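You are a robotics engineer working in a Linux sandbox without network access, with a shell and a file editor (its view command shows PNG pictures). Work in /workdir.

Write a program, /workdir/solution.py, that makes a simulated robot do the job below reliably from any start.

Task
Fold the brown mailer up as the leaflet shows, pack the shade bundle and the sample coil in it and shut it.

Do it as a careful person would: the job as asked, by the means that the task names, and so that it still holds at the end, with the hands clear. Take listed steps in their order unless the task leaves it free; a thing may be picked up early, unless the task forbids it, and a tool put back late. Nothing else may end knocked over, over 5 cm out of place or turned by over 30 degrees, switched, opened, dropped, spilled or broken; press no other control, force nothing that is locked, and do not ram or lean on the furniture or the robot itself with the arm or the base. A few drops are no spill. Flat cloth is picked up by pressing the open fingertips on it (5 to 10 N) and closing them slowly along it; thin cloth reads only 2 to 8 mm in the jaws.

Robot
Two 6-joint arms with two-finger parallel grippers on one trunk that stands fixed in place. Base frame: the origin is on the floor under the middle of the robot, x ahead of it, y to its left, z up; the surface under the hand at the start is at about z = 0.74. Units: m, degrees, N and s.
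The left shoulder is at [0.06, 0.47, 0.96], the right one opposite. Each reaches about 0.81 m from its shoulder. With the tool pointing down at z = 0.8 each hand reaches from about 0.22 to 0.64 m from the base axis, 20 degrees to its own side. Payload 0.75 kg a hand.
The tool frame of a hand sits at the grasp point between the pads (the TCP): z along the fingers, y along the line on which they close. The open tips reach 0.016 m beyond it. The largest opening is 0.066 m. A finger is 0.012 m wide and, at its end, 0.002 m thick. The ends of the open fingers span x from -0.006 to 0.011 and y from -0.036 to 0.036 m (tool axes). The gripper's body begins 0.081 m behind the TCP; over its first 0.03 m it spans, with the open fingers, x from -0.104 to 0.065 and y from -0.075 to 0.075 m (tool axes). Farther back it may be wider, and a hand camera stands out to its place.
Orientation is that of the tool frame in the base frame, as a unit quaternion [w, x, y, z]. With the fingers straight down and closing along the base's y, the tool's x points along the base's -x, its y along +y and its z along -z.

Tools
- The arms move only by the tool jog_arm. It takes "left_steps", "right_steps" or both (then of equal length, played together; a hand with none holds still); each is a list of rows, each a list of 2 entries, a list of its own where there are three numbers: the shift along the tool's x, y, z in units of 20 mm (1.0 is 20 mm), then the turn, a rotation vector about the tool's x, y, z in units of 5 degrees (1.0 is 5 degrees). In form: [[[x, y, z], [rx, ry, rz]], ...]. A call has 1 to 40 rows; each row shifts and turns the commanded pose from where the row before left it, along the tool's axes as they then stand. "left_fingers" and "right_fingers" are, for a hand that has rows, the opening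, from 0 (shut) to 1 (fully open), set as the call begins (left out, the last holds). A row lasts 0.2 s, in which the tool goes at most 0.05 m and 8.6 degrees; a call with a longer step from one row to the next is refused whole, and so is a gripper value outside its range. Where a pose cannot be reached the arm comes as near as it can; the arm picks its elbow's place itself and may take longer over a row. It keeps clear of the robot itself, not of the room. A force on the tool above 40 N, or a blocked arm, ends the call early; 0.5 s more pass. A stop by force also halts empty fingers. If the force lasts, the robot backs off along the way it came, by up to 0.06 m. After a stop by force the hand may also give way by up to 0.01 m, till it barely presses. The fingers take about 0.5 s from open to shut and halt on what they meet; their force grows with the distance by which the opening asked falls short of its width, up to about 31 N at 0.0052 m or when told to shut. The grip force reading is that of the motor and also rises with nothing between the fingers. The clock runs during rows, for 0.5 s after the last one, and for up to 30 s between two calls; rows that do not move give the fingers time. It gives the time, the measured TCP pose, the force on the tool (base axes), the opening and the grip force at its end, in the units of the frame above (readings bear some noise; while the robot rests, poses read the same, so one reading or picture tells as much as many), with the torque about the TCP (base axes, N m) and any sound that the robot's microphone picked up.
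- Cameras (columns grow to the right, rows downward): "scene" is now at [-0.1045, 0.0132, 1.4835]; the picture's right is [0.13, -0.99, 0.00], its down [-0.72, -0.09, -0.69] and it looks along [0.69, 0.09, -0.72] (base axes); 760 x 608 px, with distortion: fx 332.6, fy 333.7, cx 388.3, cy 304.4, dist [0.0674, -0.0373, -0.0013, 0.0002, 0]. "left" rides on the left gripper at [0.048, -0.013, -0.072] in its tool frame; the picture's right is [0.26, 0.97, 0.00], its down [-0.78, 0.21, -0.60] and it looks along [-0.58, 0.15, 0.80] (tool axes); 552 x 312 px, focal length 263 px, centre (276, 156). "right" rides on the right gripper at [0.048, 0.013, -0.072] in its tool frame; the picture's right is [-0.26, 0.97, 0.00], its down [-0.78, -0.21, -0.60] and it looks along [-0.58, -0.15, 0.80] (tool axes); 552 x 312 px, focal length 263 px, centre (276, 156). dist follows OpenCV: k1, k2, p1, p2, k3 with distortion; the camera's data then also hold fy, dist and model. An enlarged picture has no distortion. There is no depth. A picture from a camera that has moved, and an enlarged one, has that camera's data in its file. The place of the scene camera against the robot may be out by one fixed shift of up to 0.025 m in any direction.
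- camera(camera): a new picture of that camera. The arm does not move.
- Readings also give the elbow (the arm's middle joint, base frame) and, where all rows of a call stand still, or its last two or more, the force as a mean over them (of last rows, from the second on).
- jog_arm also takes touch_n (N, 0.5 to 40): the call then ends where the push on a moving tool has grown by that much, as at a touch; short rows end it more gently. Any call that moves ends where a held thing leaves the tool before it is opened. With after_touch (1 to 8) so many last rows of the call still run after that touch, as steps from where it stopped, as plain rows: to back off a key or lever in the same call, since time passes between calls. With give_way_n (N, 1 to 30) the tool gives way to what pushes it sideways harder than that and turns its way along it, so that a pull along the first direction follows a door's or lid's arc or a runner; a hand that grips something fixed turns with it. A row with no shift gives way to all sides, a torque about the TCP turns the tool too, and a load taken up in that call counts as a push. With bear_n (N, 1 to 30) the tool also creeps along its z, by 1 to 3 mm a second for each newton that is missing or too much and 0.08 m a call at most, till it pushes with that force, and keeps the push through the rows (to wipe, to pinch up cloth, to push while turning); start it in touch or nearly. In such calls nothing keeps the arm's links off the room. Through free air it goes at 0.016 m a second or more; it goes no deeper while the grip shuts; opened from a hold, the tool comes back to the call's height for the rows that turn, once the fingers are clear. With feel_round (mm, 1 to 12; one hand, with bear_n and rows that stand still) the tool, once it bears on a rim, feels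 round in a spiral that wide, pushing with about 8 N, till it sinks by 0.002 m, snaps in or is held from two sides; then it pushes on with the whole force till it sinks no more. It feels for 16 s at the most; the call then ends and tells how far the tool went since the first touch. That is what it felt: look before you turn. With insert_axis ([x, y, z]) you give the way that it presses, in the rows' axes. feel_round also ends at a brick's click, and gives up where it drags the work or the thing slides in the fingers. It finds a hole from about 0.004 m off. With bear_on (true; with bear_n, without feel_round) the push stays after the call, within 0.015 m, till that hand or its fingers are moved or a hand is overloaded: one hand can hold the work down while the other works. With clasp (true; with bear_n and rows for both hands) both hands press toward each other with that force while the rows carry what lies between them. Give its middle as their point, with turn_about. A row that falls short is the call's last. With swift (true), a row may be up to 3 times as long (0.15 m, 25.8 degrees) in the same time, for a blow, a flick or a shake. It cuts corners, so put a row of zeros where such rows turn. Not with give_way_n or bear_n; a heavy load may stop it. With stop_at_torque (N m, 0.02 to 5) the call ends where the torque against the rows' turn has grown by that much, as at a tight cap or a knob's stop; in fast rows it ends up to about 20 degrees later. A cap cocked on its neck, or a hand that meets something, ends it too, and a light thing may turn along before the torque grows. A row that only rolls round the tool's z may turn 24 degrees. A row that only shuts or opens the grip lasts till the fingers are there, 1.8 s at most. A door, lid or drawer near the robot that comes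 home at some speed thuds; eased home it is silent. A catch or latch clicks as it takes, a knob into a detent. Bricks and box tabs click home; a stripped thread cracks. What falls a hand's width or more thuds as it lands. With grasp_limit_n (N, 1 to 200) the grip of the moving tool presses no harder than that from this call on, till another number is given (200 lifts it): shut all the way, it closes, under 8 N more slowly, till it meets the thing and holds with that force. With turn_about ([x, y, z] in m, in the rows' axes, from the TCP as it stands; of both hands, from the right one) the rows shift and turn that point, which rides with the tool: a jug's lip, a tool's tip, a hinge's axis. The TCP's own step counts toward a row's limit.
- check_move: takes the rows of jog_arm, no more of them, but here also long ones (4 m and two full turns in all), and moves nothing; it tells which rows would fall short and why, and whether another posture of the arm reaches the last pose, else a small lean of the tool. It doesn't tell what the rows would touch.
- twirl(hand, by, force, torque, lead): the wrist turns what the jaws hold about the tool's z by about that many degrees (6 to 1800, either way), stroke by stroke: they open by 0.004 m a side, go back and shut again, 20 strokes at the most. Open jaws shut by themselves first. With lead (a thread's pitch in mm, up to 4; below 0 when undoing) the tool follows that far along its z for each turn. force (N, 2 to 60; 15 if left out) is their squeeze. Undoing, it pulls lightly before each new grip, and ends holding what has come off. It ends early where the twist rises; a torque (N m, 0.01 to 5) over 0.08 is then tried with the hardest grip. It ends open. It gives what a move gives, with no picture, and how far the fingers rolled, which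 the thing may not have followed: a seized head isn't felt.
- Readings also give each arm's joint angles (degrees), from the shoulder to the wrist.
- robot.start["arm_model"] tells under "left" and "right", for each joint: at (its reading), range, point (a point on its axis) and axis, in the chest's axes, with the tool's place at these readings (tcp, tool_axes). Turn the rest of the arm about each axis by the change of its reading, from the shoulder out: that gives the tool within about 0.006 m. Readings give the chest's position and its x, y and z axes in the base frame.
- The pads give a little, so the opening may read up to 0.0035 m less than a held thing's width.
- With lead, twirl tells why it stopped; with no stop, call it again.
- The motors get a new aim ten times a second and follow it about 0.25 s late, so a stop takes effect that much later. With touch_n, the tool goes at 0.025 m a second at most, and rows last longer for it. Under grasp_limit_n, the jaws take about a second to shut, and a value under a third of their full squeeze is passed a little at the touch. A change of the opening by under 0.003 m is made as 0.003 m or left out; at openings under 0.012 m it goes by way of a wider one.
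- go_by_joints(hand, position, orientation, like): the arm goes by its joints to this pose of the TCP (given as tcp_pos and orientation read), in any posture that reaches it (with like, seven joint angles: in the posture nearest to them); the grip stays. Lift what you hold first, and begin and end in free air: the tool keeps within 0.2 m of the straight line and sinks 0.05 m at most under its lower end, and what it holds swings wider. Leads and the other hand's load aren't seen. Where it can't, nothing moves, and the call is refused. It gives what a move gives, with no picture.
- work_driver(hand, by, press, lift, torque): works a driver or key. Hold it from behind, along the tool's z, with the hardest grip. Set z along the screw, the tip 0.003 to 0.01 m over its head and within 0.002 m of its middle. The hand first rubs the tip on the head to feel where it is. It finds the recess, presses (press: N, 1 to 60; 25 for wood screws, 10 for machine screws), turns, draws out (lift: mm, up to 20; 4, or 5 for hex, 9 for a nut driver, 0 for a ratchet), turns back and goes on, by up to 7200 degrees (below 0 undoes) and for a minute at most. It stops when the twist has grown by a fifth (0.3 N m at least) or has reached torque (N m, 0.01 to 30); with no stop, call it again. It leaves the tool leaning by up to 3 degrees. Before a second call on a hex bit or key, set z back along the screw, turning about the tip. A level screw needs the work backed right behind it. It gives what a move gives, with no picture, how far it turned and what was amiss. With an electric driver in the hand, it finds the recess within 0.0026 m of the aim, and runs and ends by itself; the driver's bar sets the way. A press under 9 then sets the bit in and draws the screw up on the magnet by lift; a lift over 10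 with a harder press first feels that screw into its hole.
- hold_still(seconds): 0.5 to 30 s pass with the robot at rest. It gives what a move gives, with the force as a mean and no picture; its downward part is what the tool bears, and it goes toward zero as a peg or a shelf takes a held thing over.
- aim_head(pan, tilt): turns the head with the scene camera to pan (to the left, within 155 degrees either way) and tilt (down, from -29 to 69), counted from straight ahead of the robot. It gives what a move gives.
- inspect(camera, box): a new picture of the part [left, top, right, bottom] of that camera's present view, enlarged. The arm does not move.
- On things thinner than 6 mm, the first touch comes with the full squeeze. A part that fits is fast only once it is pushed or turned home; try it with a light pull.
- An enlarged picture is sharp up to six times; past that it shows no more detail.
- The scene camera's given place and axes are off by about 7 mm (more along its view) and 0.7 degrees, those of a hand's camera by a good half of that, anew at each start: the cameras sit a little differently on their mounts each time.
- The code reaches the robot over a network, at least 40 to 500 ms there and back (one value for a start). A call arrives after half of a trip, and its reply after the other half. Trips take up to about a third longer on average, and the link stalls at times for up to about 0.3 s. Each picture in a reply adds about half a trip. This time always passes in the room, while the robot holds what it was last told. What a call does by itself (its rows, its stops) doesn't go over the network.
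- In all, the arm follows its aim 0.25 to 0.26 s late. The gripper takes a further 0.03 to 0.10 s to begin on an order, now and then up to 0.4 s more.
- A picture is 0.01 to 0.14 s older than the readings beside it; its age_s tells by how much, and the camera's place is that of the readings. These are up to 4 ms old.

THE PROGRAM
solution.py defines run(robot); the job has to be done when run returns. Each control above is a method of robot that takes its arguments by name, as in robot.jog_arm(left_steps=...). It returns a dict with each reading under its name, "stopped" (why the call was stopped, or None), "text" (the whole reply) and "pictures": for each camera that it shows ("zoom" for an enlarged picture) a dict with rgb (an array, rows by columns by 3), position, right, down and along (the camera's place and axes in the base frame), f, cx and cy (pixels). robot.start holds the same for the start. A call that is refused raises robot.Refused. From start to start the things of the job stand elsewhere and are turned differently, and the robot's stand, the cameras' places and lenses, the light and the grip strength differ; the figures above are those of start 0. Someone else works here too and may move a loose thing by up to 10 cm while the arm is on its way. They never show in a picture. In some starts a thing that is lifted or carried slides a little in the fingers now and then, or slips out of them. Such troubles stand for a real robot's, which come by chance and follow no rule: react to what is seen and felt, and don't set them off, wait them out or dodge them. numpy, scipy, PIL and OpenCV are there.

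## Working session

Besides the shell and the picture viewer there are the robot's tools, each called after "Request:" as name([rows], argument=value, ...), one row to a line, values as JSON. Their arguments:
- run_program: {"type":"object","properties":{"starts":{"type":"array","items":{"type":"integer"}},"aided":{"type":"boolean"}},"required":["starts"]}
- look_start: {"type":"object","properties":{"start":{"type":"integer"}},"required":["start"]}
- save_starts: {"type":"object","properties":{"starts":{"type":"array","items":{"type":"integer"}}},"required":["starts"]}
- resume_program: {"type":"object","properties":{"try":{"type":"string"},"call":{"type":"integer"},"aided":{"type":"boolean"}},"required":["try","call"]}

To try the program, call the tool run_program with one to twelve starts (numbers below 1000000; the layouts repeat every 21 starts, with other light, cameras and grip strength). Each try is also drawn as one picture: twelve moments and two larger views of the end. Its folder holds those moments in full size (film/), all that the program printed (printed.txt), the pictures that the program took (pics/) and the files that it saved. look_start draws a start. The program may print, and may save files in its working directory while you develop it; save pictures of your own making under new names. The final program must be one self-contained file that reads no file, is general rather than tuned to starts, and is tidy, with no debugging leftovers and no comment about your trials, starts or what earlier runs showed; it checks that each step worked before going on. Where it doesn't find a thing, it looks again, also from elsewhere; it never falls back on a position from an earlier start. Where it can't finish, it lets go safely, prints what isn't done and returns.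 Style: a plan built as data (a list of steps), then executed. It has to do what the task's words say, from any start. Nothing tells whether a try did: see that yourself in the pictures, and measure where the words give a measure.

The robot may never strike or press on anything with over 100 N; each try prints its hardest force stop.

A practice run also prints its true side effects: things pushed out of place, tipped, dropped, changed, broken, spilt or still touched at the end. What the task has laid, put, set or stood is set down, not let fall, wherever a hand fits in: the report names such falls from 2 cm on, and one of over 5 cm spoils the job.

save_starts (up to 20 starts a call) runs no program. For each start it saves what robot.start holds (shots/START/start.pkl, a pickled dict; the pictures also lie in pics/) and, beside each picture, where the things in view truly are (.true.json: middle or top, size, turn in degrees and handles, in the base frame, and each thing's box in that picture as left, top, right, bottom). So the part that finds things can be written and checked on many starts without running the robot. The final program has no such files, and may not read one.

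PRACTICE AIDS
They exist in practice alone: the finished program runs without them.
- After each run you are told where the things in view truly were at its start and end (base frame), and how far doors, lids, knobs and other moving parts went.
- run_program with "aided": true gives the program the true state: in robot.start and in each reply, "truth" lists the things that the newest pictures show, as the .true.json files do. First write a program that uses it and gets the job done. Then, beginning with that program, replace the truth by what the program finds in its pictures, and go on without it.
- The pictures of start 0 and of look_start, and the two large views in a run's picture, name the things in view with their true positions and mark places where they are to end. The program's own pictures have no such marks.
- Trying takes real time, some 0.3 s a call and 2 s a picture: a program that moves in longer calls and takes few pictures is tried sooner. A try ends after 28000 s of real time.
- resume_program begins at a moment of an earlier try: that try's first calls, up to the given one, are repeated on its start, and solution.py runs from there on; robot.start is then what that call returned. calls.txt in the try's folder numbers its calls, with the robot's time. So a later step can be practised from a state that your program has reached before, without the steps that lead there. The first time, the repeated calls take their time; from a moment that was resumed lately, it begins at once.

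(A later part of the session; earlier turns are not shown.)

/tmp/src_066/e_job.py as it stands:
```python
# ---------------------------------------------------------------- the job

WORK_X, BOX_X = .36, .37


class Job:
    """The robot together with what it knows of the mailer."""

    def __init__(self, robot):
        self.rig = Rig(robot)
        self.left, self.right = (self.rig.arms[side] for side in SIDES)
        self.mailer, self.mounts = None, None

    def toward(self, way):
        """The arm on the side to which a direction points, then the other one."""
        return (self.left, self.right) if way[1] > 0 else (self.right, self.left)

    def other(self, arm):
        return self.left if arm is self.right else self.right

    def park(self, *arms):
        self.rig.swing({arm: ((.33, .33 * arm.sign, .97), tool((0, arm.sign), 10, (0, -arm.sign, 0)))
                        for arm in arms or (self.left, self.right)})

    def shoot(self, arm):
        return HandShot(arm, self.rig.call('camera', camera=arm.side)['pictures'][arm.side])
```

```bash
cd /workdir && cat src/d_see.py src/e_job.py
```

```text
# ---------------------------------------------------------------- seeing


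def project(camera, points):
    d = points - camera['position']
    z = np.maximum(d @ camera['along'], .01)
    x, y = d @ camera['right'] / z, d @ camera['down'] / z
    if 'dist' in camera:
        k1, k2, p1, p2, k3 = camera['dist']
        r = np.minimum(x * x + y * y, 2.5)
        s = 1 + r * (k1 + r * (k2 + r * k3))
        x, y = x * s + 2 * p1 * x * y + p2 * (r + 2 * x * x), y * s + p1 * (r + 2 * y * y) + 2 * p2 * x * y
    return np.stack([camera['cx'] + camera['f'] * x, camera['cy'] + camera.get('fy', camera['f']) * y], -1)


def moved(camera, position, R):
    """The camera at another place, turned by R."""
    return {**camera, 'position': position, **{k: R @ camera[k] for k in ('right', 'down', 'along')}}


def sample(image, uv):
    uv = uv.astype(np.float32)
    return cv2.remap(image, uv[..., 0], uv[..., 1], cv2.INTER_LINEAR)


def find_edges(inside, clear, points, normals, reach):
    """Strength and place of the steepest fall of the image inside along each normal, within reach pixels."""
    k = np.arange(-reach - 3, reach + 4)
    uv = points[:, None] + normals[:, None] * k[None, :, None]
    v, ok = sample(inside, uv), sample(clear, uv) > .99
    fall = (v[:, :-6] + v[:, 1:-5] + v[:, 2:-4] - v[:, 4:-2] - v[:, 5:-1] - v[:, 6:]) / 3 * (ok[:, :-6] & ok[:, 6:])
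    rows, best = np.arange(len(points)), np.argmax(fall * (1 - .4 * np.abs(k[3:-3]) / reach), 1)
    middle = np.clip(best, 1, 2 * reach - 1)
    a, b, c = (fall[rows, middle + j] for j in (-1, 0, 1))
    offset = middle - reach + np.clip((c - a) / (2 * (2 * b - a - c) + 1e-6), -1, 1)
    return fall[rows, best], points + normals * offset[:, None]


class Picture:
    """A picture with its camera, how warm its colours are, and where the robot's dark parts do not hide the view."""

    def __init__(self, camera):
        self.camera = camera
        self.rgb = cv2.GaussianBlur(camera['rgb'].astype(np.float32), (0, 0), .8) + 3
        self.warm = np.log(self.rgb[..., 0] / self.rgb[..., 2])
        light = self.rgb.max(2)
        self.light = light / np.percentile(light, 75)
        dark = (self.light < .58) & (self.warm < np.percentile(self.warm[self.light > .7], 10) + .35)
        dark = cv2.morphologyEx(dark.astype(np.uint8), cv2.MORPH_OPEN, np.ones((7, 7)))
        self.clear = 1 - cv2.dilate(dark, np.ones((5, 5))).astype(np.float32)


def rim_points(spacing):
    """For each panel its corners, points along its rim, and steps of 1 mm outward from those."""
    rims = {}
    for name, (_, _, _, outline) in PANELS.items():
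        corners = np.array(outline, float)
        sign = np.sign(np.sum(corners[:, 0] * np.roll(corners[:, 1], -1) - corners[:, 1] * np.roll(corners[:, 0], -1)))
        points, outward = [], []
        for a, b in zip(corners, np.roll(corners, -1, 0)):
            n = int(round(np.linalg.norm(b - a) / spacing))
            points += [a + (b - a) * (k + .5) / n for k in range(n)]
            outward += [sign * unit([b[1] - a[1], a[0] - b[0]])] * n
        rims[name] = [np.pad(np.array(v), ((0, 0), (0, 1))) / 1e3 for v in (corners, points, outward)]
    return rims


RIMS = rim_points(5)


def faces(mailer, eye):
    """Corners of each panel, all rim points, and points 1 mm outside those, on the faces that look toward eye."""
    corners, points, beyond = [], [], []
    for name, (R, t) in mailer.frames().items():
        c, p, n = RIMS[name]
        t = t + R[:, 2] * CARD / 2 * np.sign((eye - t - R @ c[0]) @ R[:, 2])
        corners.append(c @ R.T + t)
        points.append(p @ R.T + t)
        beyond.append((p + n) @ R.T + t)
    return corners, np.vstack(points), np.vstack(beyond)


def silhouette(corners, camera):
    mask = np.zeros(camera['rgb'].shape[:2], np.uint8)
    for c in corners:
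        cv2.fillPoly(mask, [np.round(np.clip(project(camera, c), -3e3, 3e3) * 8).astype(np.int32)], 1, shift=3)
    return mask


def match_outline(mailer, picture, camera, reach):
    """Which rim points of the mailer have an edge from card to table near them, where it is, and its normal."""
    corners, points, beyond = faces(mailer, camera['position'])
    uv = project(camera, points)
    normals = project(camera, beyond) - uv
    normals /= np.linalg.norm(normals, axis=1)[:, None] + 1e-9
    outer = ~sample(silhouette(corners, camera), uv[:, None] + normals[:, None] * np.array([[2.5], [5]])).any(1)
    strength, found = find_edges(picture.warm, picture.clear, uv, normals, reach)
    good = outer & (strength > .2) & ((points - camera['position']) @ camera['along'] > .03)
    return good, found[good], normals[good]


def finger_rim():
    """Points on the outline of the open fingertips in tool axes, steps along it, and its sense."""
    a, b, k = np.array([8.2, 33.2, 16.6]), np.array([-1.9, 33, 16.4]), np.linspace(.15, .85, 6)[:, None]
    ways = np.array([[-.19, -.47, 1], b - a, [-.36, .1, -1]])
    points = np.vstack([a - (1 - k) * 12 * ways[0], a + k * ways[1], b + k * 12 * ways[2]]) / 1e3
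    steps = np.repeat([unit(w) / 1e3 for w in ways], 6, 0)
    return np.vstack([points * [1, -1, 1], points]), np.vstack([steps * [1, -1, 1], steps]), np.repeat([1, -1], 18)[:, None]


def finger_shift(picture, reading):
    """By how much the open fingertips seem shifted in a hand camera's picture, in tool axes."""
    points, steps, sense = finger_rim()
    dark, shift = np.clip((.75 - picture.light) / .4, 0, 1), np.zeros(3)

    def seen(change):
        return project(picture.camera, (points + change) @ reading[1].T + reading[0])
    for reach in (30, 20, 12, 8, 5, 3, 3):
        normals = (seen(shift + steps) - seen(shift))[:, ::-1] * [1, -1] * sense
        normals /= np.linalg.norm(normals, axis=1)[:, None]
        strength, found = find_edges(dark, np.ones_like(dark), seen(shift), normals, reach)
        shift = least_squares(lambda s: np.r_[((seen(s) - found) * normals).sum(1)[strength > .3], s / .01],
                              shift, loss='cauchy', f_scale=reach / 3, x_scale=.001).x
    return shift


class HandShot:
    """A hand camera's picture with the arm's readings at that time."""

    def __init__(self, arm, camera):
        self.arm, self.picture, self.reading, self.q = arm, Picture(camera), arm.reading, arm.q

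    def camera(self, bias, shift, tilt):
        """The camera's true place, given the joints' offsets and the shift and tilt of its mount."""
        (p0, R0), (p, R) = self.reading, self.arm.corrected(self.reading, self.q, bias)
        camera, change = self.picture.camera, R @ turn(tilt) @ R0.T
        return moved(camera, p + R @ TIP + change @ (camera['position'] - p0 - R0 @ (TIP + shift)), change)


def fit_hands(shots, blank, doubt):
    """Finds the flat blank's place and each arm's joint offsets and camera mount from the hands' pictures of it."""
    shift = {side: np.median([finger_shift(s.picture, s.reading) for s in shots if s.arm.side == side], 0) for side in SIDES}
    spread = np.r_[doubt, doubt, 150 * doubt, np.tile(np.radians([1, 1, 1.5, 2, 2, 3.5, .4, .4, .4]), 2)]

    def unpack(x):
        own = dict(zip(SIDES, (x * spread)[3:].reshape(2, 9)))
        place = {k: blank[k] + d for k, d in zip(('x', 'y', 'yaw'), x * spread)}
        return blank.changed(place), {side: (own[side][:6], shift[side], own[side][6:]) for side in SIDES}

    def misses(x):
        mailer, hands = unpack(x)
        points = faces(mailer, UP * 2)[1]
        return np.concatenate([((project(s.camera(*hands[s.arm.side]), points[good]) - found) * normals).sum(1)
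                               for s, (good, found, normals) in zip(shots, matches)])
    x = np.zeros(len(spread))
    for reach in (60, 45, 30, 20, 12, 8, 5, 4):
        mailer, hands = unpack(x)
        matches = [match_outline(mailer, s.picture, s.camera(*hands[s.arm.side]), reach) for s in shots]
        x = robust_fit(misses, x, reach / 4, reach)
    return *unpack(x), np.abs(misses(x))


def robust_fit(misses, x, scale, prior, rounds=2):
    """Gauss-Newton steps on misses(x) that heed misses far over scale little; prior draws x toward zero."""
    for _ in range(rounds):
        r = misses(x)
        J = np.column_stack([(misses(x + d) - r) / 1e-3 for d in np.eye(len(x)) * 1e-3])
        for _ in range(4):
            weight = 1 / (1 + (r / scale) ** 2)
            step = -np.linalg.solve(J.T * weight @ J + prior ** 2 * np.eye(len(x)), J.T * weight @ r + prior ** 2 * x)
            x, r = x + step, r + J @ step
    return x


# ---------------------------------------------------------------- the job

GOODS = ('bundle', 'coil')
WORK_X, FACING = .36, Mailer(.365, 0, -90)


class Job:
    """The robot together with what it knows of the mailer and the goods."""

    def __init__(self, robot):
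        self.rig = Rig(robot)
        self.left, self.right = (self.rig.arms[side] for side in SIDES)
        self.mailer = self.mounts = self.holder = None
        self.done, self.busy = set(), set()

    def toward(self, way):
        """The arm on the side to which a direction points, then the other one."""
        return (self.left, self.right) if way[1] > 0 else (self.right, self.left)

    def other(self, arm):
        return self.left if arm is self.right else self.right

    def expect(self, angles):
        self.mailer = self.mailer.changed(angles)

    def park(self, *arms, aside=.33):
        poses = {arm: ((.33, aside * arm.sign, .97), tool((0, arm.sign), 10, (0, -arm.sign, 0)))
                 for arm in arms or (self.left, self.right) if arm is not self.holder}
        for arm in poses:
            arm.point = TIP
        poses = {arm: pose for arm, pose in poses.items() if np.linalg.norm(arm.aim[0] - pose[0]) > .01}
        if poses:
            self.rig.swing(poses)

    def shoot(self, arm):
        return HandShot(arm, self.rig.call('camera', camera=arm.side)['pictures'][arm.side])

    def zoom(self, middle, width):
        """An enlarged scene picture of a region that is width metres wide around a point."""
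        u, v = project(self.scene, np.array(middle, float))
        half = self.scene['f'] * width / 2 / np.linalg.norm(middle - self.scene['position'])
        box = [int(k) for k in (u - half, v - .8 * half, u + half, v + .8 * half)]
        return self.rig.call('inspect', camera='scene', box=box)['pictures']['zoom']
```

```bash
cd /workdir && sed -n 1,300p src/f_steps.py
```

```text
# ---------------------------------------------------------------- steps

# Fingertip place, lean, tilt and camera side of the left hand for its pictures of the blank; the right hand mirrors them.
VIEWPOINTS = [((.36, .05, .88), (0, 1), 0, (-1, 0, 0)), ((.36, .02, .81), (0, 1), 10, (0, -1, 0)),
              ((.37, .04, .81), (0, 1), 10, (1, 0, 0)), ((.33, .04, .81), (0, 1), 10, (0, 1, 0)),
              ((.37, .04, .80), (0, 1), 42, (0, -1, 0)), ((.33, .12, .81), (1, 1), 30, (-1, 0, 0))]


def begin(job):
    job.park()
    for arm in (job.left, job.right):
        job.rig.anchor(arm)
    job.rig.call('aim_head', pan=0, tilt=55)
    job.scene = job.rig.call('camera', camera='scene')['pictures']['scene']
    job.find_blank()


def calibrate(job):
    shots = []
    for arm in (job.left, job.right):
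        mirror = np.array([1, arm.sign, 1])
        for place, lean, tilt, face in VIEWPOINTS:
            job.rig.swing({arm: (place * mirror, tool(lean * mirror[:2], tilt, face * mirror))}, {arm: 1})
            job.rig.grip({arm: 1})
            shots.append(job.shoot(arm))
        job.park(arm)
    job.shots = shots
    job.mailer, job.mounts, misses = fit_hands(shots, job.mailer, job.doubt)
    print('cal', len(misses), np.percentile(misses, [50, 90]), [np.degrees(job.mounts[s][0]) for s in SIDES])
    for arm in (job.left, job.right):
        arm.planned = arm.planned + job.mounts[arm.side][0] - arm.bias
        arm.bias = job.mounts[arm.side][0]


def between(a, b, share, pivot=(0, 45), lead=2):
    """The mailer a share of the way from place a to place b, turning about a point of its own."""
    yaw = a['yaw'] + share * wrap(b['yaw'] - a['yaw'])
    place = a.at(*pivot) + min(1, lead * share) * (b.at(*pivot) - a.at(*pivot)) - turn(UP * np.radians(yaw)) @ [*pivot, 0] / 1e3
    return a.changed({'x': place[0], 'y': place[1], 'yaw': yaw})


def lies_at(mailer, goal, metres, degrees):
    return np.linalg.norm(mailer.at(0, 25) - goal.at(0, 25)) < metres and abs(wrap(mailer['yaw'] - goal['yaw'])) < degrees


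def crosswise(mailer):
    """The nearer of the two places where the blank lies with its lid toward one arm and its front toward the other."""
    side = 1 if abs(wrap(mailer['yaw'])) <= 90 else -1
    return Mailer(WORK_X, -.045 * side, 90 - 90 * side)


def slide_blank(job):
    """Presses both shut hands on the flat blank and slides it as far toward the goal as they reach."""
    spots = np.array([(x, y, 0) for x in range(-195, 196, 15) for y in range(-85, 240, 15)
                      if abs(y) < 30 or abs(x) < 62 or abs(x) < 76 and y < 190], float)
    path = [between(job.mailer, crosswise(job.mailer), share) for share in np.linspace(0, 1, 13)]
    places = np.array([m.at(0, 0) + spots @ m.axes.T / 1e3 for m in path])
    fine = [(places[..., 0] > .27) & (np.linalg.norm(places[..., :2] - [.06, .47 * s], axis=2) < .57)
            & (places[..., 1] * s > -.05) for s in (1, -1)]
    apart = places[:, :, None] - places[:, None]
    pairs = fine[0][:, :, None] & fine[1][:, None] & (apart[..., 1] > .12) & (np.linalg.norm(apart, axis=3) > .16)
    reach = np.cumprod(pairs, 0).sum(0)
    if reach.max() < 2:
        raise Trouble('the blank is out of reach')
    offcentre = np.linalg.norm(spots - [0, 45, 0], axis=1) ** 2
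    stance = np.minimum(np.linalg.norm(apart[0], axis=2), .24) - (offcentre[:, None] + offcentre) / 1e6
    best = np.unravel_index(np.argmax(reach + 20 * stance * (reach > 1)), reach.shape)
    ways, above = {}, {}
    for arm, spot in zip((job.left, job.right), best):
        R, track = tool((0, arm.sign), 15, (0, -arm.sign, 0)), places[:reach[best], spot] + UP * .004
        drag = [(p, R, 4 * unit(p - before + 1e-6) - 10 * UP) for before, p in zip(track, track[1:])]
        arm.point, above[arm] = TIP, (track[0] + UP * .06, R)
        ways[arm] = [(track[0] + UP * .01, R), (track[0], R, -10 * UP), *drag, (track[-1] + UP * .005, R), (track[-1] + UP * .08, R)]
    job.rig.swing(above, {job.left: 0, job.right: 0})
    job.rig.move(ways, step=.012)
    job.mailer = path[reach[best] - 1]


def press(job, arm, spot, R, force, aside=0):
    """Sets shut fingertips on a spot of the mailer, coming down aside of it, and leaves them pressing there."""
    arm.point = TIP
    job.rig.swing({arm: (spot + aside + UP * .1, R)}, {arm: 0})
    job.rig.move({arm: [(spot + aside + UP * .01, R), (spot + UP * .006, R), (spot, R), (spot, R, force)]}, step=.015)


def withdraw(job, *arms):
    """Takes the force off and draws the hands back along their fingers, then upward."""
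    ways = {}
    for arm in arms:
        p, R = arm.aim
        ways[arm] = [(p, R), (p - R[:, 2] * .03, R), (p - R[:, 2] * .05 + UP * max(.02, TABLE + .09 - p[2]), R)]
    job.rig.move(ways)


def pry(job, arm, crease, length, face, top, force):
    """Presses a finger pad against a flat panel's edge and lifts it by friction until its crease takes a set."""
    R, out = tool(crease.out, 5, face), crease.out
    arm.finger(R, out, .055)
    job.rig.swing({arm: (crease.at(0, length + 12, 40), R)}, {arm: .055 / .066})
    for down in (8, 10, 12, 10):
        job.rig.move({arm: [(crease.at(0, length + 10, 10), R), (crease.at(0, length + 6), R), (crease.at(0, length + 6), R, -down * UP)]
                      + [(crease.at(0, length), R, -z * UP - x * out) for z, x in ((down, 14), (down + 7, 7), (down, 14), (4, force))]}, .008)
        contact = np.linalg.norm(arm.tip - crease.point)
        for angles in ((1, 3, 5, 8, 12, 16, 20), range(25, top + 1, 5)):
            job.rig.move({arm: [(crease.at(t, length), crease.turned(np.clip(t - 4, 0, 17)) @ R, crease.way(t, -force, min(t, 4)))
                                for t in angles]}, .004)
            held = np.linalg.norm(arm.tip - crease.point) > contact - .004
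            print('pry', round(contact * 1e3, 1), round(np.linalg.norm(arm.tip - crease.point) * 1e3, 1))
            if not held:
                break
        job.rig.move({arm: [arm.aim, (crease.at(angles[-1], length + 28), R)]})
        if held:
            return
    raise Trouble('the edge slips off the finger')


def bend(job, arm, crease, R, radius, start, goal):
    """Pushes a wall over past upright, slowly where its ears resist, and holds it there so that the crease sets."""
    def pushed(angle, force):
        return crease.at(angle, radius, -3), R, crease.way(angle, 0, force)
    job.rig.move({arm: [pushed(t, np.interp(t, (40, 141), (2, 11))) for t in np.linspace(start, 141, 5)]}, .01, pause=2)
    force = 11
    for _ in range(14):
        if crease.angle(arm.tip) > goal:
            break
        force += 2 * (np.linalg.norm(arm.force) < 21)
        job.rig.move({arm: [pushed(crease.angle(arm.tip) + 6, force)]}, .01)
        job.rig.call('hold_still', seconds=8)
    job.rig.call('hold_still', seconds=20)
    job.rig.move({arm: [(crease.at(t, 47, -3), R) for t in (125, 100, 66)]})


def raise_front(job):
    m = job.mailer
    holder, worker = job.toward(m.way(0, 1))
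    near = -25 * holder.sign
    press(job, holder, m.at(near, 25, 3), tool(m.way(0, 1), 42, m.way(0, -1)), m.way(0, -5, -22))
    if m['front'] < 20:
        pry(job, worker, Crease(m.at(near, -51.5), m.way(0, -1)), 57.2, m.way(near, 0), 50, 15)
    crease = Crease(m.at(near, -51.5, 1.4), m.way(0, -1))
    R = tool(m.way(.35 * holder.sign, -1), 36, m.way(near, 0))
    worker.point = TIP
    job.rig.swing({worker: (crease.at(0, 90, 45), R)}, {worker: 0})
    job.rig.move({worker: [(crease.at(0, 70, 7), R), (crease.at(9, 54), R)]}, .012)
    bend(job, worker, crease, R, 47, 40, 139)
    job.rig.move({worker: [(crease.at(66, 110), R)]})
    withdraw(job, holder)
    job.expect({'front': 84})


def lift_back(job):
    """Tips the blank up by its front wall, takes the tuck flap's edge as it rises, and swings lid and back wall up by it."""
    m = job.mailer
    worker, holder = job.toward(m.way(0, 1))
    crease, hinge, face = Crease(m.at(0, 51.5, 1.4), m.way(0, 1)), Crease(m.at(0, -51.5), m.way(0, -1)), m.way(-worker.sign, 0)

    def pinch(angle, slope, radius):
        return crease.at(angle, radius) + crease.way(slope, .0415, 0), tool(crease.out, 90 - slope, face)
    R = tool(crease.out, 42, face)
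    worker.finger(R, crease.out, .04)
    pinch_front(job, holder, 0, 0)
    upright = holder.aim
    job.rig.swing({worker: (m.at(0, 310, 50), R)}, {worker: .04 / .066})
    job.rig.move({worker: [(m.at(0, 300, 25), R), (m.at(0, 275, 7), R)]})
    job.rig.move({holder: [(hinge.at(t, 38) + UP * .005, hinge.turned(t - 90) @ upright[1]) for t in (78, 65, 52, 41)]}, pause=2)
    job.rig.move({worker: [(m.at(0, 250, 8), R)]}, .01)
    job.rig.move({holder: [upright]})
    let_go(job, holder)
    press(job, holder, m.at(0, -17, 3), tool(-crease.out, 22, crease.out), m.way(0, 9, -23), m.way(0, .025))
    worker.finger(R, crease.out, .024)
    job.rig.move({worker: [(m.at(0, 248, 20), R), pinch(8, 48, 158.5)]}, .01, grip={worker: .024 / .066})
    worker.point = TIP
    job.rig.move({worker: [pinch(8, 48, 158.5)]}, .005, grip={worker: 0}, pause=3)
    job.rig.move({worker: [pinch(a, np.interp(a, (45, 100), (50, 77)), np.interp(a, (0, 30), (158.5, 152))) for a in range(20, 101, 10)]
                  + [pinch(a, np.interp(a, (50, 100), (58, 77)), 153) for a in (85, 68, 50)]}, .015)
    job.rig.move({worker: [pinch(50, 58, 153), (m.at(0, 205, 190), worker.aim[1])]}, grip={worker: .5})
    withdraw(job, holder)
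    job.expect({'front': 70, 'back': 42})


def raise_back(job):
    m = job.mailer
    worker, holder = job.toward(m.way(0, 1))
    crease = Crease(m.at(0, 51.5, 1.4), m.way(0, 1))
    press(job, holder, m.at(0, -17, 3), tool(-crease.out, 22, crease.out), m.way(0, 5, -22), m.way(0, .025))
    R = tool(crease.out, 44, -crease.out)
    job.rig.swing({worker: (m.at(0, 250, 170), R)}, {worker: 0})
    job.rig.move({worker: [(m.at(0, 240, 12), R), (m.at(0, 135, 12), R)]})
    bend(job, worker, crease, R, 52, 65, 154)
    job.rig.move({worker: [(m.at(0, 135, 15), R), (m.at(0, 245, 15), R), (m.at(0, 255, 150), R)]})
    withdraw(job, holder)
    job.expect({'back': 89, 'lid': -38, 'left back ear': -36, 'right back ear': -36})


def pinch_front(job, arm, x, lean):
    """Takes the front wall between the fingers from above, x mm from its middle, and holds it upright."""
    m = job.mailer
    side = m.way(-arm.sign, 0)
    R, arm.point = tool(side, lean, -side), TIP
    spot = m.at(x, -51.5 - 36 * cos(m['front']), 2 + 36 * sin(m['front']))
    job.rig.swing({arm: (spot - R[:, 2] * .035 + UP * .06, R)}, {arm: .7})
    job.rig.move({arm: [(spot - R[:, 2] * .035, R), (spot, R)]}, .015)
    job.rig.grip({arm: 0})
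    job.rig.move({arm: [(m.at(x, -51.5, 38), R)]})


def let_go(job, arm):
    job.rig.move({arm: [arm.aim]}, grip={arm: .5}, pause=2)
    withdraw(job, arm)


def carry_box(job, arm, goal):
    m, (p, R) = job.mailer, arm.aim
    path = [between(m, goal, share, (0, 0), 1) for share in np.linspace(0, 1, 7)]
    way = [(k.at(*(p - m.at(0, 0)) @ m.axes * 1e3) + UP * .004, k.axes @ m.axes.T @ R) for k in path]
    job.rig.move({arm: way + [(way[-1][0] - UP * .004, way[-1][1])]}, .015)
    job.mailer = path[-1].changed({'front': max(m['front'], 84)})


def face_robot(job):
    arm = job.toward(job.mailer.way(0, -1))[0]
    pinch_front(job, arm, 28 * arm.sign, 0)
    carry_box(job, arm, FACING)
    let_go(job, arm)


def hands_off(job):
    if job.holder:
        arm, job.holder = job.holder, None
        let_go(job, arm)
        job.park(arm)
        job.look()


def hold_box(job, arm):
    """Has the arm hold the mailer down by its front wall, if it does not do so yet."""
    if job.holder is not arm:
        hands_off(job)
        pinch_front(job, arm, -42 * arm.sign, 33)
        if not lies_at(job.mailer, FACING, .005, 2):
            carry_box(job, arm, FACING)
        bear_down(job, arm)
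        job.holder = arm
        job.expect({'front': 89})
        job.look()


def bear_down(job, arm):
    p, R = arm.aim
    job.rig.move({arm: [(p, R, -14 * UP), (p + job.mailer.way(0, -.002), R, job.mailer.way(0, -2, -14))]})


def fold_ear(job, arm, wall):
    hold_box(job, job.other(arm))
    m, s = job.mailer, -arm.sign
    y, start = -1 if wall == 'front' else 1, m[f'{arm.side} {wall} ear']
    crease, side = Crease(m.at(90 * s, 51.5 * y, 1.4), m.way(0, y)), m.way(s, 0)
    slope, way = 86 if wall == 'front' else 89, []
    for t in [start - 35, *np.linspace(start, 152, 7)]:
        height, radius, tilt = np.interp(t, (-40, 0, 60), (28, 22, 15)), 37 if t >= start else 43, np.interp(t, (-40, 30), (50, 44))
        lean = side * cos(t / 10) - m.way(0, max(y, -.5)) * sin(t / 10)
        way.append((crease.at(slope, height, radius * sin(t)) + side * radius * cos(t) / 1e3, tool(lean, tilt, m.way(0, np.clip(t / 200, 0, .6) if y > 0 else 0) - lean),
                    np.clip(t / 60, 0, 2.5) * (crease.way(slope, 0, cos(t)) - side * sin(t))))
    arm.point = TIP
    p, R, _ = way[0]
    job.rig.swing({arm: (p + side * .06 + UP * .06, R)}, {arm: 0})
    job.rig.move({arm: [(p + side * .05, R), way[0]]})
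    job.rig.move({arm: way[1:]}, .01, pause=15)
    job.rig.move({arm: [w[:2] for w in way[-2:-5:-1]] + [(way[-4][0] + side * .06 + UP * .02, way[-4][1])]})
    job.expect({f'{arm.side} {wall} ear': 90})


def right_back(job):
    """Nudges the back wall upright from behind, on a side whose wall still lies flat."""
    arm = job.right if job.mailer['right outer'] < 20 else job.left
    hold_box(job, job.other(arm))
    m, s = job.mailer, -arm.sign
    R, arm.point = tool(m.way(s, 0), 48, m.way(-s, 0)), TIP
    job.rig.swing({arm: (m.at(200 * s, 70, 70), R)}, {arm: 0})
    job.rig.move({arm: [(m.at(160 * s, 76, 22), R), (m.at(81 * s, 73, 21), R), (m.at(81 * s, 60, 21), R),
                        (m.at(81 * s, 57, 21), R, m.way(-3 * s, -6))]}, .015, pause=20)
    job.rig.move({arm: [(m.at(83 * s, 64, 21), R), (m.at(160 * s, 66, 22), R), (m.at(190 * s, 50, 70), R)]})
    job.expect({'back': 87})


def lift_side(job, arm):
    """Tips the mailer up by its front wall so that the other hand's fingertips get under the flat side wall."""
    m, s, holder = job.mailer, -arm.sign, job.other(arm)
    R, arm.point, grasp, before = tool(m.way(s, 0), 42, m.way(0, -1)), TIP, holder.aim, holder.tip
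    job.rig.swing({arm: (m.at(238 * s, -12, 70), R)}, {arm: 0})
    job.rig.move({arm: [(m.at(238 * s, -12, 7), R)], holder: [(grasp[0] + UP * .036, grasp[1])]})
    job.rig.move({arm: [(m.at(210 * s, -12, 7), R)]}, .01)
    job.rig.move({arm: [(m.at(204 * s, -6, 16), R)], holder: [grasp]})
    bear_down(job, holder)
    job.mailer = m.shifted(holder.tip - before)


def roll_side(job, arm):
    """Raises the side wall, rolls it over the ears with one finger on either side, and wipes its tab into the slot."""
    hold_box(job, job.other(arm))
```

```bash
cd /workdir && sed -n 300,560p src/f_steps.py; cat src/g_plan.py
```

```text
    hold_box(job, job.other(arm))
    s, job.rig.heard = -arm.sign, ''
    outer, rolled = job.mailer[arm.side + ' outer'], job.mailer[arm.side + ' top'] + job.mailer[arm.side + ' inner']
    flat = job.mailer.on(arm.side + ' inner', 215 * s, 0)[2] < TABLE + .025 and rolled < 50
    if flat:
        lift_side(job, arm)
    m = job.mailer
    crease, face = Crease(m.at(93.3 * s, -3, 1.4), m.way(s, 0)), m.way(0, -1)

    def spot(outer, rolled, along):
        return crease.at(outer, 59) + crease.way(outer + rolled / 2, .0068, 0) + crease.way(outer + rolled, along, -3) / 1e3

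    def hand(lean):
        return turn(np.cross(UP, face) * np.radians(10 - max(lean, 0) / 4.2)) @ tool(crease.out, lean, face)
    stages = [(60, 38, 16, 42), (72, 44, 36, 42), (84, 52, 56, 40), (90, 66, 64, 35), (90, 84, 64, 28), (90, 103, 58, 18),
              (90, 122, 48, 8), (90, 140, 39, 0)]
    if outer + rolled > 235:
        stages = []
        arm.finger(hand(-4), crease.out, .039)
        job.rig.swing({arm: (m.at(100 * s, -3, 85), hand(-4))}, {arm: .6})
    elif rolled > 50:
        stages = stages[4:]
        arm.finger(hand(38), crease.out, .064)
        job.rig.swing({arm: (crease.at(outer, 85, -25) + UP * .05, hand(38))}, {arm: .97})
        job.rig.move({arm: [(crease.at(outer, 70, -22), hand(38)), (crease.at(outer, 48, -5), hand(38)), (crease.at(80, 46, -2), hand(33))]})
    else:
        if not flat:
            arm.point, under = TIP, spot(outer, rolled, 57) - crease.way(73, .015, 0)
            job.rig.swing({arm: (under + crease.out * .04 + UP * .04, hand(42))}, {arm: 0})
            job.rig.move({arm: [(under + crease.out * .03, hand(42)), (under, hand(42))]})
        job.rig.move({arm: [(spot(a, b, 57) - crease.way(73, .015, 0), hand(42), crease.way(a + b, 0, 1.5))
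                            for a, b in ((20, 20), (35, 28), (45, 32)) if a + b > min(outer + rolled, 70)]}, .012)
    for outer, rolled, gap, lean in stages:
        arm.finger(hand(lean), -crease.out, gap / 1e3)
        job.rig.move({arm: [(spot(outer, rolled, 40), hand(lean), crease.way(outer + rolled, 0, 2.5))]}, .012, grip={arm: gap / 66})
    for gap, z in ((35, 19), (31, 10), (20, 10), (9, 12)):
        arm.finger(hand(-4), crease.out, gap / 1e3)
        job.rig.move({arm: [(m.at(95.5 * s, -3, z), hand(-4))]}, .012, grip={arm: gap / 66 if gap > 10 else 0}, pause=2)
    print('gap', arm.gap)
    job.rig.grip({arm: 0}, 11)
    height = arm.tip[2]
    for force in range(12, 41, 4):
        job.rig.move({arm: [(*arm.aim, -force * UP)]}, pause=1)
        if 'click' in job.rig.heard or arm.tip[2] < height - .005 or np.linalg.norm(arm.force) > 26:
            break
    job.rig.move({arm: [(arm.aim[0] - UP * .003, arm.aim[1])]})
    job.rig.grip({arm: .17})
    let_go(job, arm)
    job.done.add(f'rolled {arm.side}')
    job.expect({f'{arm.side} {panel}': angle for panel, angle in
                (('outer', 90), ('top', 79), ('inner', 101), ('front ear', 90), ('back ear', 90))})


def seat_side(job, arm):
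    """Presses the top of the rolled side wall until its tab clicks home in the slot."""
    hold_box(job, job.other(arm))
    m, s = job.mailer, -arm.sign
    R, arm.point = tool(m.way(s, 0), 3, m.way(-s, 0)), TIP
    job.rig.swing({arm: (m.at(87 * s, 0, 110), R)}, {arm: 0})
    job.rig.move({arm: [(m.at(87 * s, 0, 68), R), (m.at(87 * s, 0, 62), R), (m.at(87 * s, 0, 62), R, -26 * UP)]}, pause=4)
    withdraw(job, arm)
    job.done.remove(f'rolled {arm.side}')
    if 'click' not in job.rig.heard:
        raise Trouble('the tab did not click')
    job.done.add(f'locked {arm.side}')
    job.expect({arm.side + ' top': 88, arm.side + ' inner': 91})


def grasp_axes(arm, spot, faces):
    """The most upright tool axes with which the arm reaches a spot, the camera side toward one of faces."""
    for tilt in range(0, 31, 3):
        options = []
        for face in faces:
            R = tool(arm.chain.points[0] - spot, tilt, face)
            q = arm.chain.posture(spot - R @ TIP - UP * .02, R)
            if q is not None:
                options.append((abs(q[5]), R))
        if options:
            return min(options, key=lambda option: option[0])[1]
    raise Trouble(f'the {arm.side} arm cannot reach its place')


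def pick_up(job, name, place):
    """Grasps the bundle or the coil, after a close look at it, and lifts it just off the table."""
    arm = job.toward(place)[0]
    for _ in range(4):
        spot, way = np.array([*place[:2], TABLE + .007]), np.array([cos(place[2]), sin(place[2]), 0])
        R, arm.point = grasp_axes(arm, spot, (way, -way) if name == 'bundle' else ((0, -arm.sign, 0), (-1, 0, 0))), TIP
        job.rig.swing({arm: (spot + UP * .1 + R[:, 0] * .03, R)}, {arm: 1})
        seen = job.find_near(arm, name)
        if seen is None:
            raise Trouble(f'the {name} is not where it was seen')
        moved, place = np.linalg.norm(np.subtract(seen, place)[:2]), seen
        if moved < .025:
            break
    spot = np.array([*place[:2], TABLE + .007])
    if name == 'bundle':
        R = turn(UP * np.radians(wrap(place[2] - np.degrees(np.arctan2(way[1], way[0])), 180))) @ R
    job.rig.move({arm: [(spot + UP * .03, R), (spot, R)]}, .015)
    job.rig.grip({arm: 0}, 14)
    print('gap', arm.gap)
    job.rig.move({arm: [(spot + UP * .012, R)]})
    return arm


def set_down(job, arm, spot, R):
    job.rig.move({arm: [(spot + UP * .008, R)]})
    job.rig.move({arm: [(spot, R, -2 * UP)]}, .005)
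    job.rig.grip({arm: (arm.gap + .006) / .066})


def room_at(mailer, places):
    """How far each place is from where the blank and the hands will sweep."""
    rims = np.vstack([faces(between(mailer, crosswise(mailer), share), UP * 2)[1][::3, :2] for share in np.linspace(0, 1, 13)])
    offset = np.abs(places - [WORK_X, 0])
    return np.min([np.linalg.norm(places[:, None] - rims, axis=2).min(1) - .01, np.linalg.norm(offset, axis=1) - .26,
                   np.max(offset - [.09, .39], 1)], 0)


def make_room(job, name):
    place, radius = job.find(name), {'bundle': .06, 'coil': .03}[name]
    places = np.array([place[:2]] + [(x, y * np.sign(place[1])) for x in np.arange(.48, .57, .01) for y in np.arange(.28, .41, .01)])
    room = room_at(job.mailer, places) - radius
    if room[0] < 0:
        best = places[np.argmax(np.minimum(room, .02) - .02 * np.linalg.norm(places - places[0], axis=1))]
        arm = pick_up(job, name, place)
        spot, R = np.array([*best, TABLE + .007]), arm.aim[1]
        set_down(job, arm, spot, R)
        job.rig.move({arm: [(spot + UP * .06, R)]})
    job.done.add('room for ' + name)


def pack(job, name):
    hands_off(job)
    m, floor = job.mailer, {'bundle': 2.8, 'coil': 19.8}[name]
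    arm = pick_up(job, name, job.find(name))
    R = tool(m.way(0, -1), 4, m.way(arm.sign, 0))
    job.rig.swing({arm: (m.at(-260 * arm.sign, -20, 22), R)})
    job.rig.move({arm: [(m.at(-190 * arm.sign, -15, 24), R), (m.at(-180 * arm.sign, -15, 82), R), (m.at(0, -5, 82), R), (m.at(0, 1, 75), R)]})
    set_down(job, arm, m.at(0, 1, floor + 7), R)
    job.rig.move({arm: [(m.at(0, 0, 75), R), (m.at(0, -25, 130), R), (m.at(-200 * arm.sign, -40, 150), R)]})
    job.done.add('packed ' + name)


def fold_tuck(job, arm):
    """Takes the tuck flap by its side edge and rolls it over."""
    hold_box(job, job.other(arm))
    s = -arm.sign

    def hold(lid, tuck, x=50):
        m = job.mailer.changed({'lid': lid, 'tuck': tuck})
        return m.on('tuck', x * s, 238), pointing(m.along('tuck', -s, -.1), m.along('tuck', 0, 1))
    lid, tuck, arm.point = job.mailer['lid'], job.mailer['tuck'], TIP
    job.rig.swing({arm: hold(lid, tuck, 150)}, {arm: .7})
    job.rig.move({arm: [hold(lid, tuck)]})
    job.rig.grip({arm: 0})
    job.rig.move({arm: [hold(lid + t / 20, t) for t in range(15, 121, 15)]}, pause=25)
    job.rig.move({arm: [hold(lid + t / 20, t) for t in (90, 62)]})
    job.rig.move({arm: [arm.aim, hold(lid + 3, 62, 150)]}, grip={arm: .3}, pause=1)
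    job.expect({'tuck': 62})


def fold_wing(job, arm):
    """Takes a wing by its corner and rolls it over."""
    hold_box(job, job.other(arm))
    s, wing, arm.point = -arm.sign, arm.side + ' wing', TIP

    def hold(angle, depth=0):
        m = job.mailer.changed({wing: angle})
        R = pointing(m.along(wing, -s, -.68), m.along(wing, 0, -1))
        return m.on(wing, 112 * s, 162) + R[:, 2] * depth, R
    start = job.mailer[wing]
    job.rig.swing({arm: hold(start, -.06)}, {arm: .7})
    job.rig.move({arm: [hold(start)]})
    job.rig.grip({arm: 0})
    job.rig.move({arm: [hold(t) for t in np.linspace(start, 113, 9)]}, pause=15)
    job.rig.move({arm: [hold(t) for t in (100, 80, 62)]})
    job.rig.move({arm: [hold(62), hold(62, -.05)]}, grip={arm: .3}, pause=1)
    job.expect({wing: 62})


def crease_wing(job, arm):
    """Squeezes a wing flat against the lid, so that it springs back no farther than upright."""
    hold_box(job, job.other(arm))
    m, s = job.mailer, -arm.sign
    R, arm.point = pointing(m.along('lid', -s, -.45), m.along('lid', 0, -1)), TIP

    def spot(x, z=3):
        return m.on('lid', x * s, 162 + .45 * (x - 45), z)
    job.rig.swing({arm: (spot(150), R)}, {arm: .85})
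    job.rig.move({arm: [(spot(100, 4) - m.along('lid', 0, .015), R), (spot(70, 4), R, m.way(-1.5 * s, 0)), (spot(47), R, m.way(-s, 0))]}, .012)
    job.rig.move({arm: [(spot(47), R)]}, grip={arm: 0}, pause=5)
    print(arm.gap)
    job.rig.call('hold_still', seconds=2.5)
    job.rig.grip({arm: .85})
    job.rig.move({arm: [(spot(70), R), (spot(150), R)]})
    job.expect({arm.side + ' wing': 95})


def shut_lid(job, arm):
    """Draws the lid down with one finger while the other turns the tuck flap in behind the front wall."""
    hands_off(job)
    m, s = job.mailer, -arm.sign
    holder = job.other(arm)
    press(job, holder, m.at(-87.5 * s, 18, 62), tool(m.way(-s, 0), 42, m.way(0, -1)), m.way(3 * s, 0, -20))

    def hand(tilt):
        return turn(m.way(1, 0) * np.radians(tilt)) @ tool(m.way(s, 0), 15, m.way(s, 0))

    def on_lid(lid, depth, back=0):
        return m.changed({'lid': lid}).on('lid', 0, 210 - depth, -1.4 - back)

    def behind(lid, back=0):
        return on_lid(lid, 0) + m.way(0, 1 + back, -17) / 1e3, hand(0)

    def drawn(lid):
        return on_lid(lid, 16), hand(min(0, 5 - lid / 4)), m.changed({'lid': lid}).along('lid', 0, 0, 2)

    def straddle(lid, tuck):
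        far, k = on_lid(lid, 36), m.changed({'lid': lid, 'tuck': tuck})
        _, y, z = (far - k.on('tuck', 0, 246, -1.4)) @ m.axes
        R, gap = hand(np.degrees(np.arctan2(z, y))), min(np.hypot(y, z), .066)
        arm.finger(R, m.way(0, 1), gap)
        job.rig.move({arm: [(far, R, m.way(0, (tuck - 70) / 40, -2.5))]}, .01, grip={arm: gap / .066})
    start = m['lid']
    p, R = behind(start, 14)
    arm.finger(R, m.way(0, 1), .066)
    job.rig.swing({arm: (p + UP * .08 + m.way(.03 * s, 0), tool(m.way(s, 0), 30, m.way(s, 0)))}, {arm: 1})
    for way in ([(p, R), *[behind(t) for t in np.linspace(start, start / 2, 3)]], [behind(start / 4), behind(0)],
                [drawn(10), drawn(20)], [drawn(30), drawn(40), drawn(50), (on_lid(50, 28), hand(-8), -3 * UP)]):
        job.rig.move({arm: way}, .012)
        if holder.tip[2] < TABLE + .056:
            raise Trouble('the holding hand slipped off the side wall')
    for lid, tuck in ((50, 66), (50, 80), (50, 94), (50, 106), (52, 118), (60, 118), (68, 117)):
        straddle(lid, tuck)
    R = hand(0)
    job.rig.move({arm: [(on_lid(72, 36), hand(18), -5 * UP), (on_lid(76, 36), R, -6 * UP)]}, .01)
    arm.finger(R, m.way(0, 1), .06)
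    job.rig.move({arm: [(on_lid(78, 30), R, -6 * UP)]}, .01, grip={arm: .06 / .066})
    job.rig.move({arm: [(on_lid(84, 30), R, -8 * UP), (on_lid(90, 30), R, -12 * UP), (on_lid(92, 30), R, -20 * UP)]}, .005, pause=5)
    job.rig.call('hold_still', seconds=10)
    withdraw(job, job.left, job.right)
    job.expect({'lid': 90, 'tuck': 90})



def recover(job):
    """Opens the fingers, draws the hands clear of the mailer, the holding one last, and looks at it afresh."""
    for arm in sorted((job.left, job.right), key=lambda arm: arm is job.holder):
        if arm.aim[0][2] < TABLE + .22:
            job.rig.move({arm: [arm.aim]}, grip={arm: np.clip(arm.gap / .066 + .25, 0, 1)}, pause=2)
            withdraw(job, arm)
        job.rig.anchor(arm)
    job.holder = None
    job.park()
    job.look(*PANELS)


# ---------------------------------------------------------------- the plan

Step = namedtuple('Step', 'goal act details done panels tries', defaults=((), 3))


def make_plan(job):
    """Stages of steps in the leaflet's order. A step names what it achieves, how that is checked, and the panels it turns."""
    left, right = job.left, job.right

    def past(panel, angle):
        return lambda: job.mailer[panel] > angle

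    def noted(fact):
        return lambda: fact in job.done

    def rolled(arm):
        return (job.done & {f'rolled {arm.side}', f'locked {arm.side}'} and job.mailer[arm.side + ' outer'] > 80
                and job.mailer[arm.side + ' top'] + job.mailer[arm.side + ' inner'] > 168)

    def ears(arm):
        return [Step(f'fold in the {arm.side} {wall} ear', fold_ear, (arm, wall), past(f'{arm.side} {wall} ear', 60),
                     (f'{arm.side} {wall} ear',)) for wall in ('front', 'back')]

    def side_wall(arm):
        wall = tuple(f'{arm.side} {panel}' for panel in ('outer', 'top', 'inner'))
        return [Step(f'roll the {arm.side} side wall over', roll_side, (arm,), partial(rolled, arm), wall, 5),
                Step(f'lock the {arm.side} side wall', seat_side, (arm,), noted(f'locked {arm.side}'), wall)]

    def wing(arm):
        name = arm.side + ' wing'
        return [Step(f'fold the {name}', fold_wing, (arm,), past(name, 50), (name,)),
                Step(f'crease the {name}', crease_wing, (arm,), past(name, 87), (name,))]
    face = Step('turn the mailer to face the robot', face_robot, (), lambda: job.holder or lies_at(job.mailer, FACING, .04, 12))
    upright = Step('set the back wall upright', right_back, (),
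                   lambda: job.mailer['back'] > 84 or job.mailer['right outer'] > 80, ('back',))
    return [
        [Step('find the blank', begin, (), lambda: job.mailer is not None, None),
         Step('calibrate the arms', calibrate, (), lambda: job.mounts is not None)],
        [*(Step(f'move the {name} out of the way', make_room, (name,), noted('room for ' + name), None) for name in GOODS),
         Step('lay the blank crosswise', slide_blank, (),
              lambda: job.mailer['front'] > 30 or lies_at(job.mailer, crosswise(job.mailer), .012, 6), (), 8),
         Step('fold up the front wall', raise_front, (), past('front', 55), ('front',)),
         Step('lift the back wall', lift_back, (), past('back', 30), ('front', 'back', 'lid', 'tuck')),
         Step('fold up the back wall', raise_back, (), past('back', 78), ('back', 'lid', 'left back ear', 'right back ear'))],
        [face, *ears(left), *ears(right), upright, *side_wall(right), *side_wall(left)],
        [face, *(Step(f'pack the {name}', pack, (name,), noted('packed ' + name)) for name in GOODS)],
        [face, Step('fold the tuck flap', fold_tuck, (right,), past('tuck', 50), ('tuck',)), *wing(right), *wing(left)],
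        [Step('shut the lid', shut_lid, (left,), past('lid', 86), ('lid', 'tuck'))]]


def carry_out(job, step):
    try:
        step.act(job, *step.details)
        if step.panels is not None:
            job.park()
            job.look(*step.panels)
    except Trouble as trouble:
        print(f'Could not {step.goal}: {trouble}')
        recover(job)


def complete(job, stage):
    """Works on the first step of a stage that does not hold until all do. Returns the step that it gave up on, if any."""
    tries = Counter()
    while True:
        step = next((step for step in stage if not step.done()), None)
        if step is None or tries[step.goal] == step.tries:
            return step
        tries[step.goal] += 1
        carry_out(job, step)


def run(robot):
    job = Job(robot)
    for stage in make_plan(job):
        failed = complete(job, stage)
        if failed:
            print(f'Not done: {failed.goal}, and all that follows it.')
            hands_off(job)
            return
```

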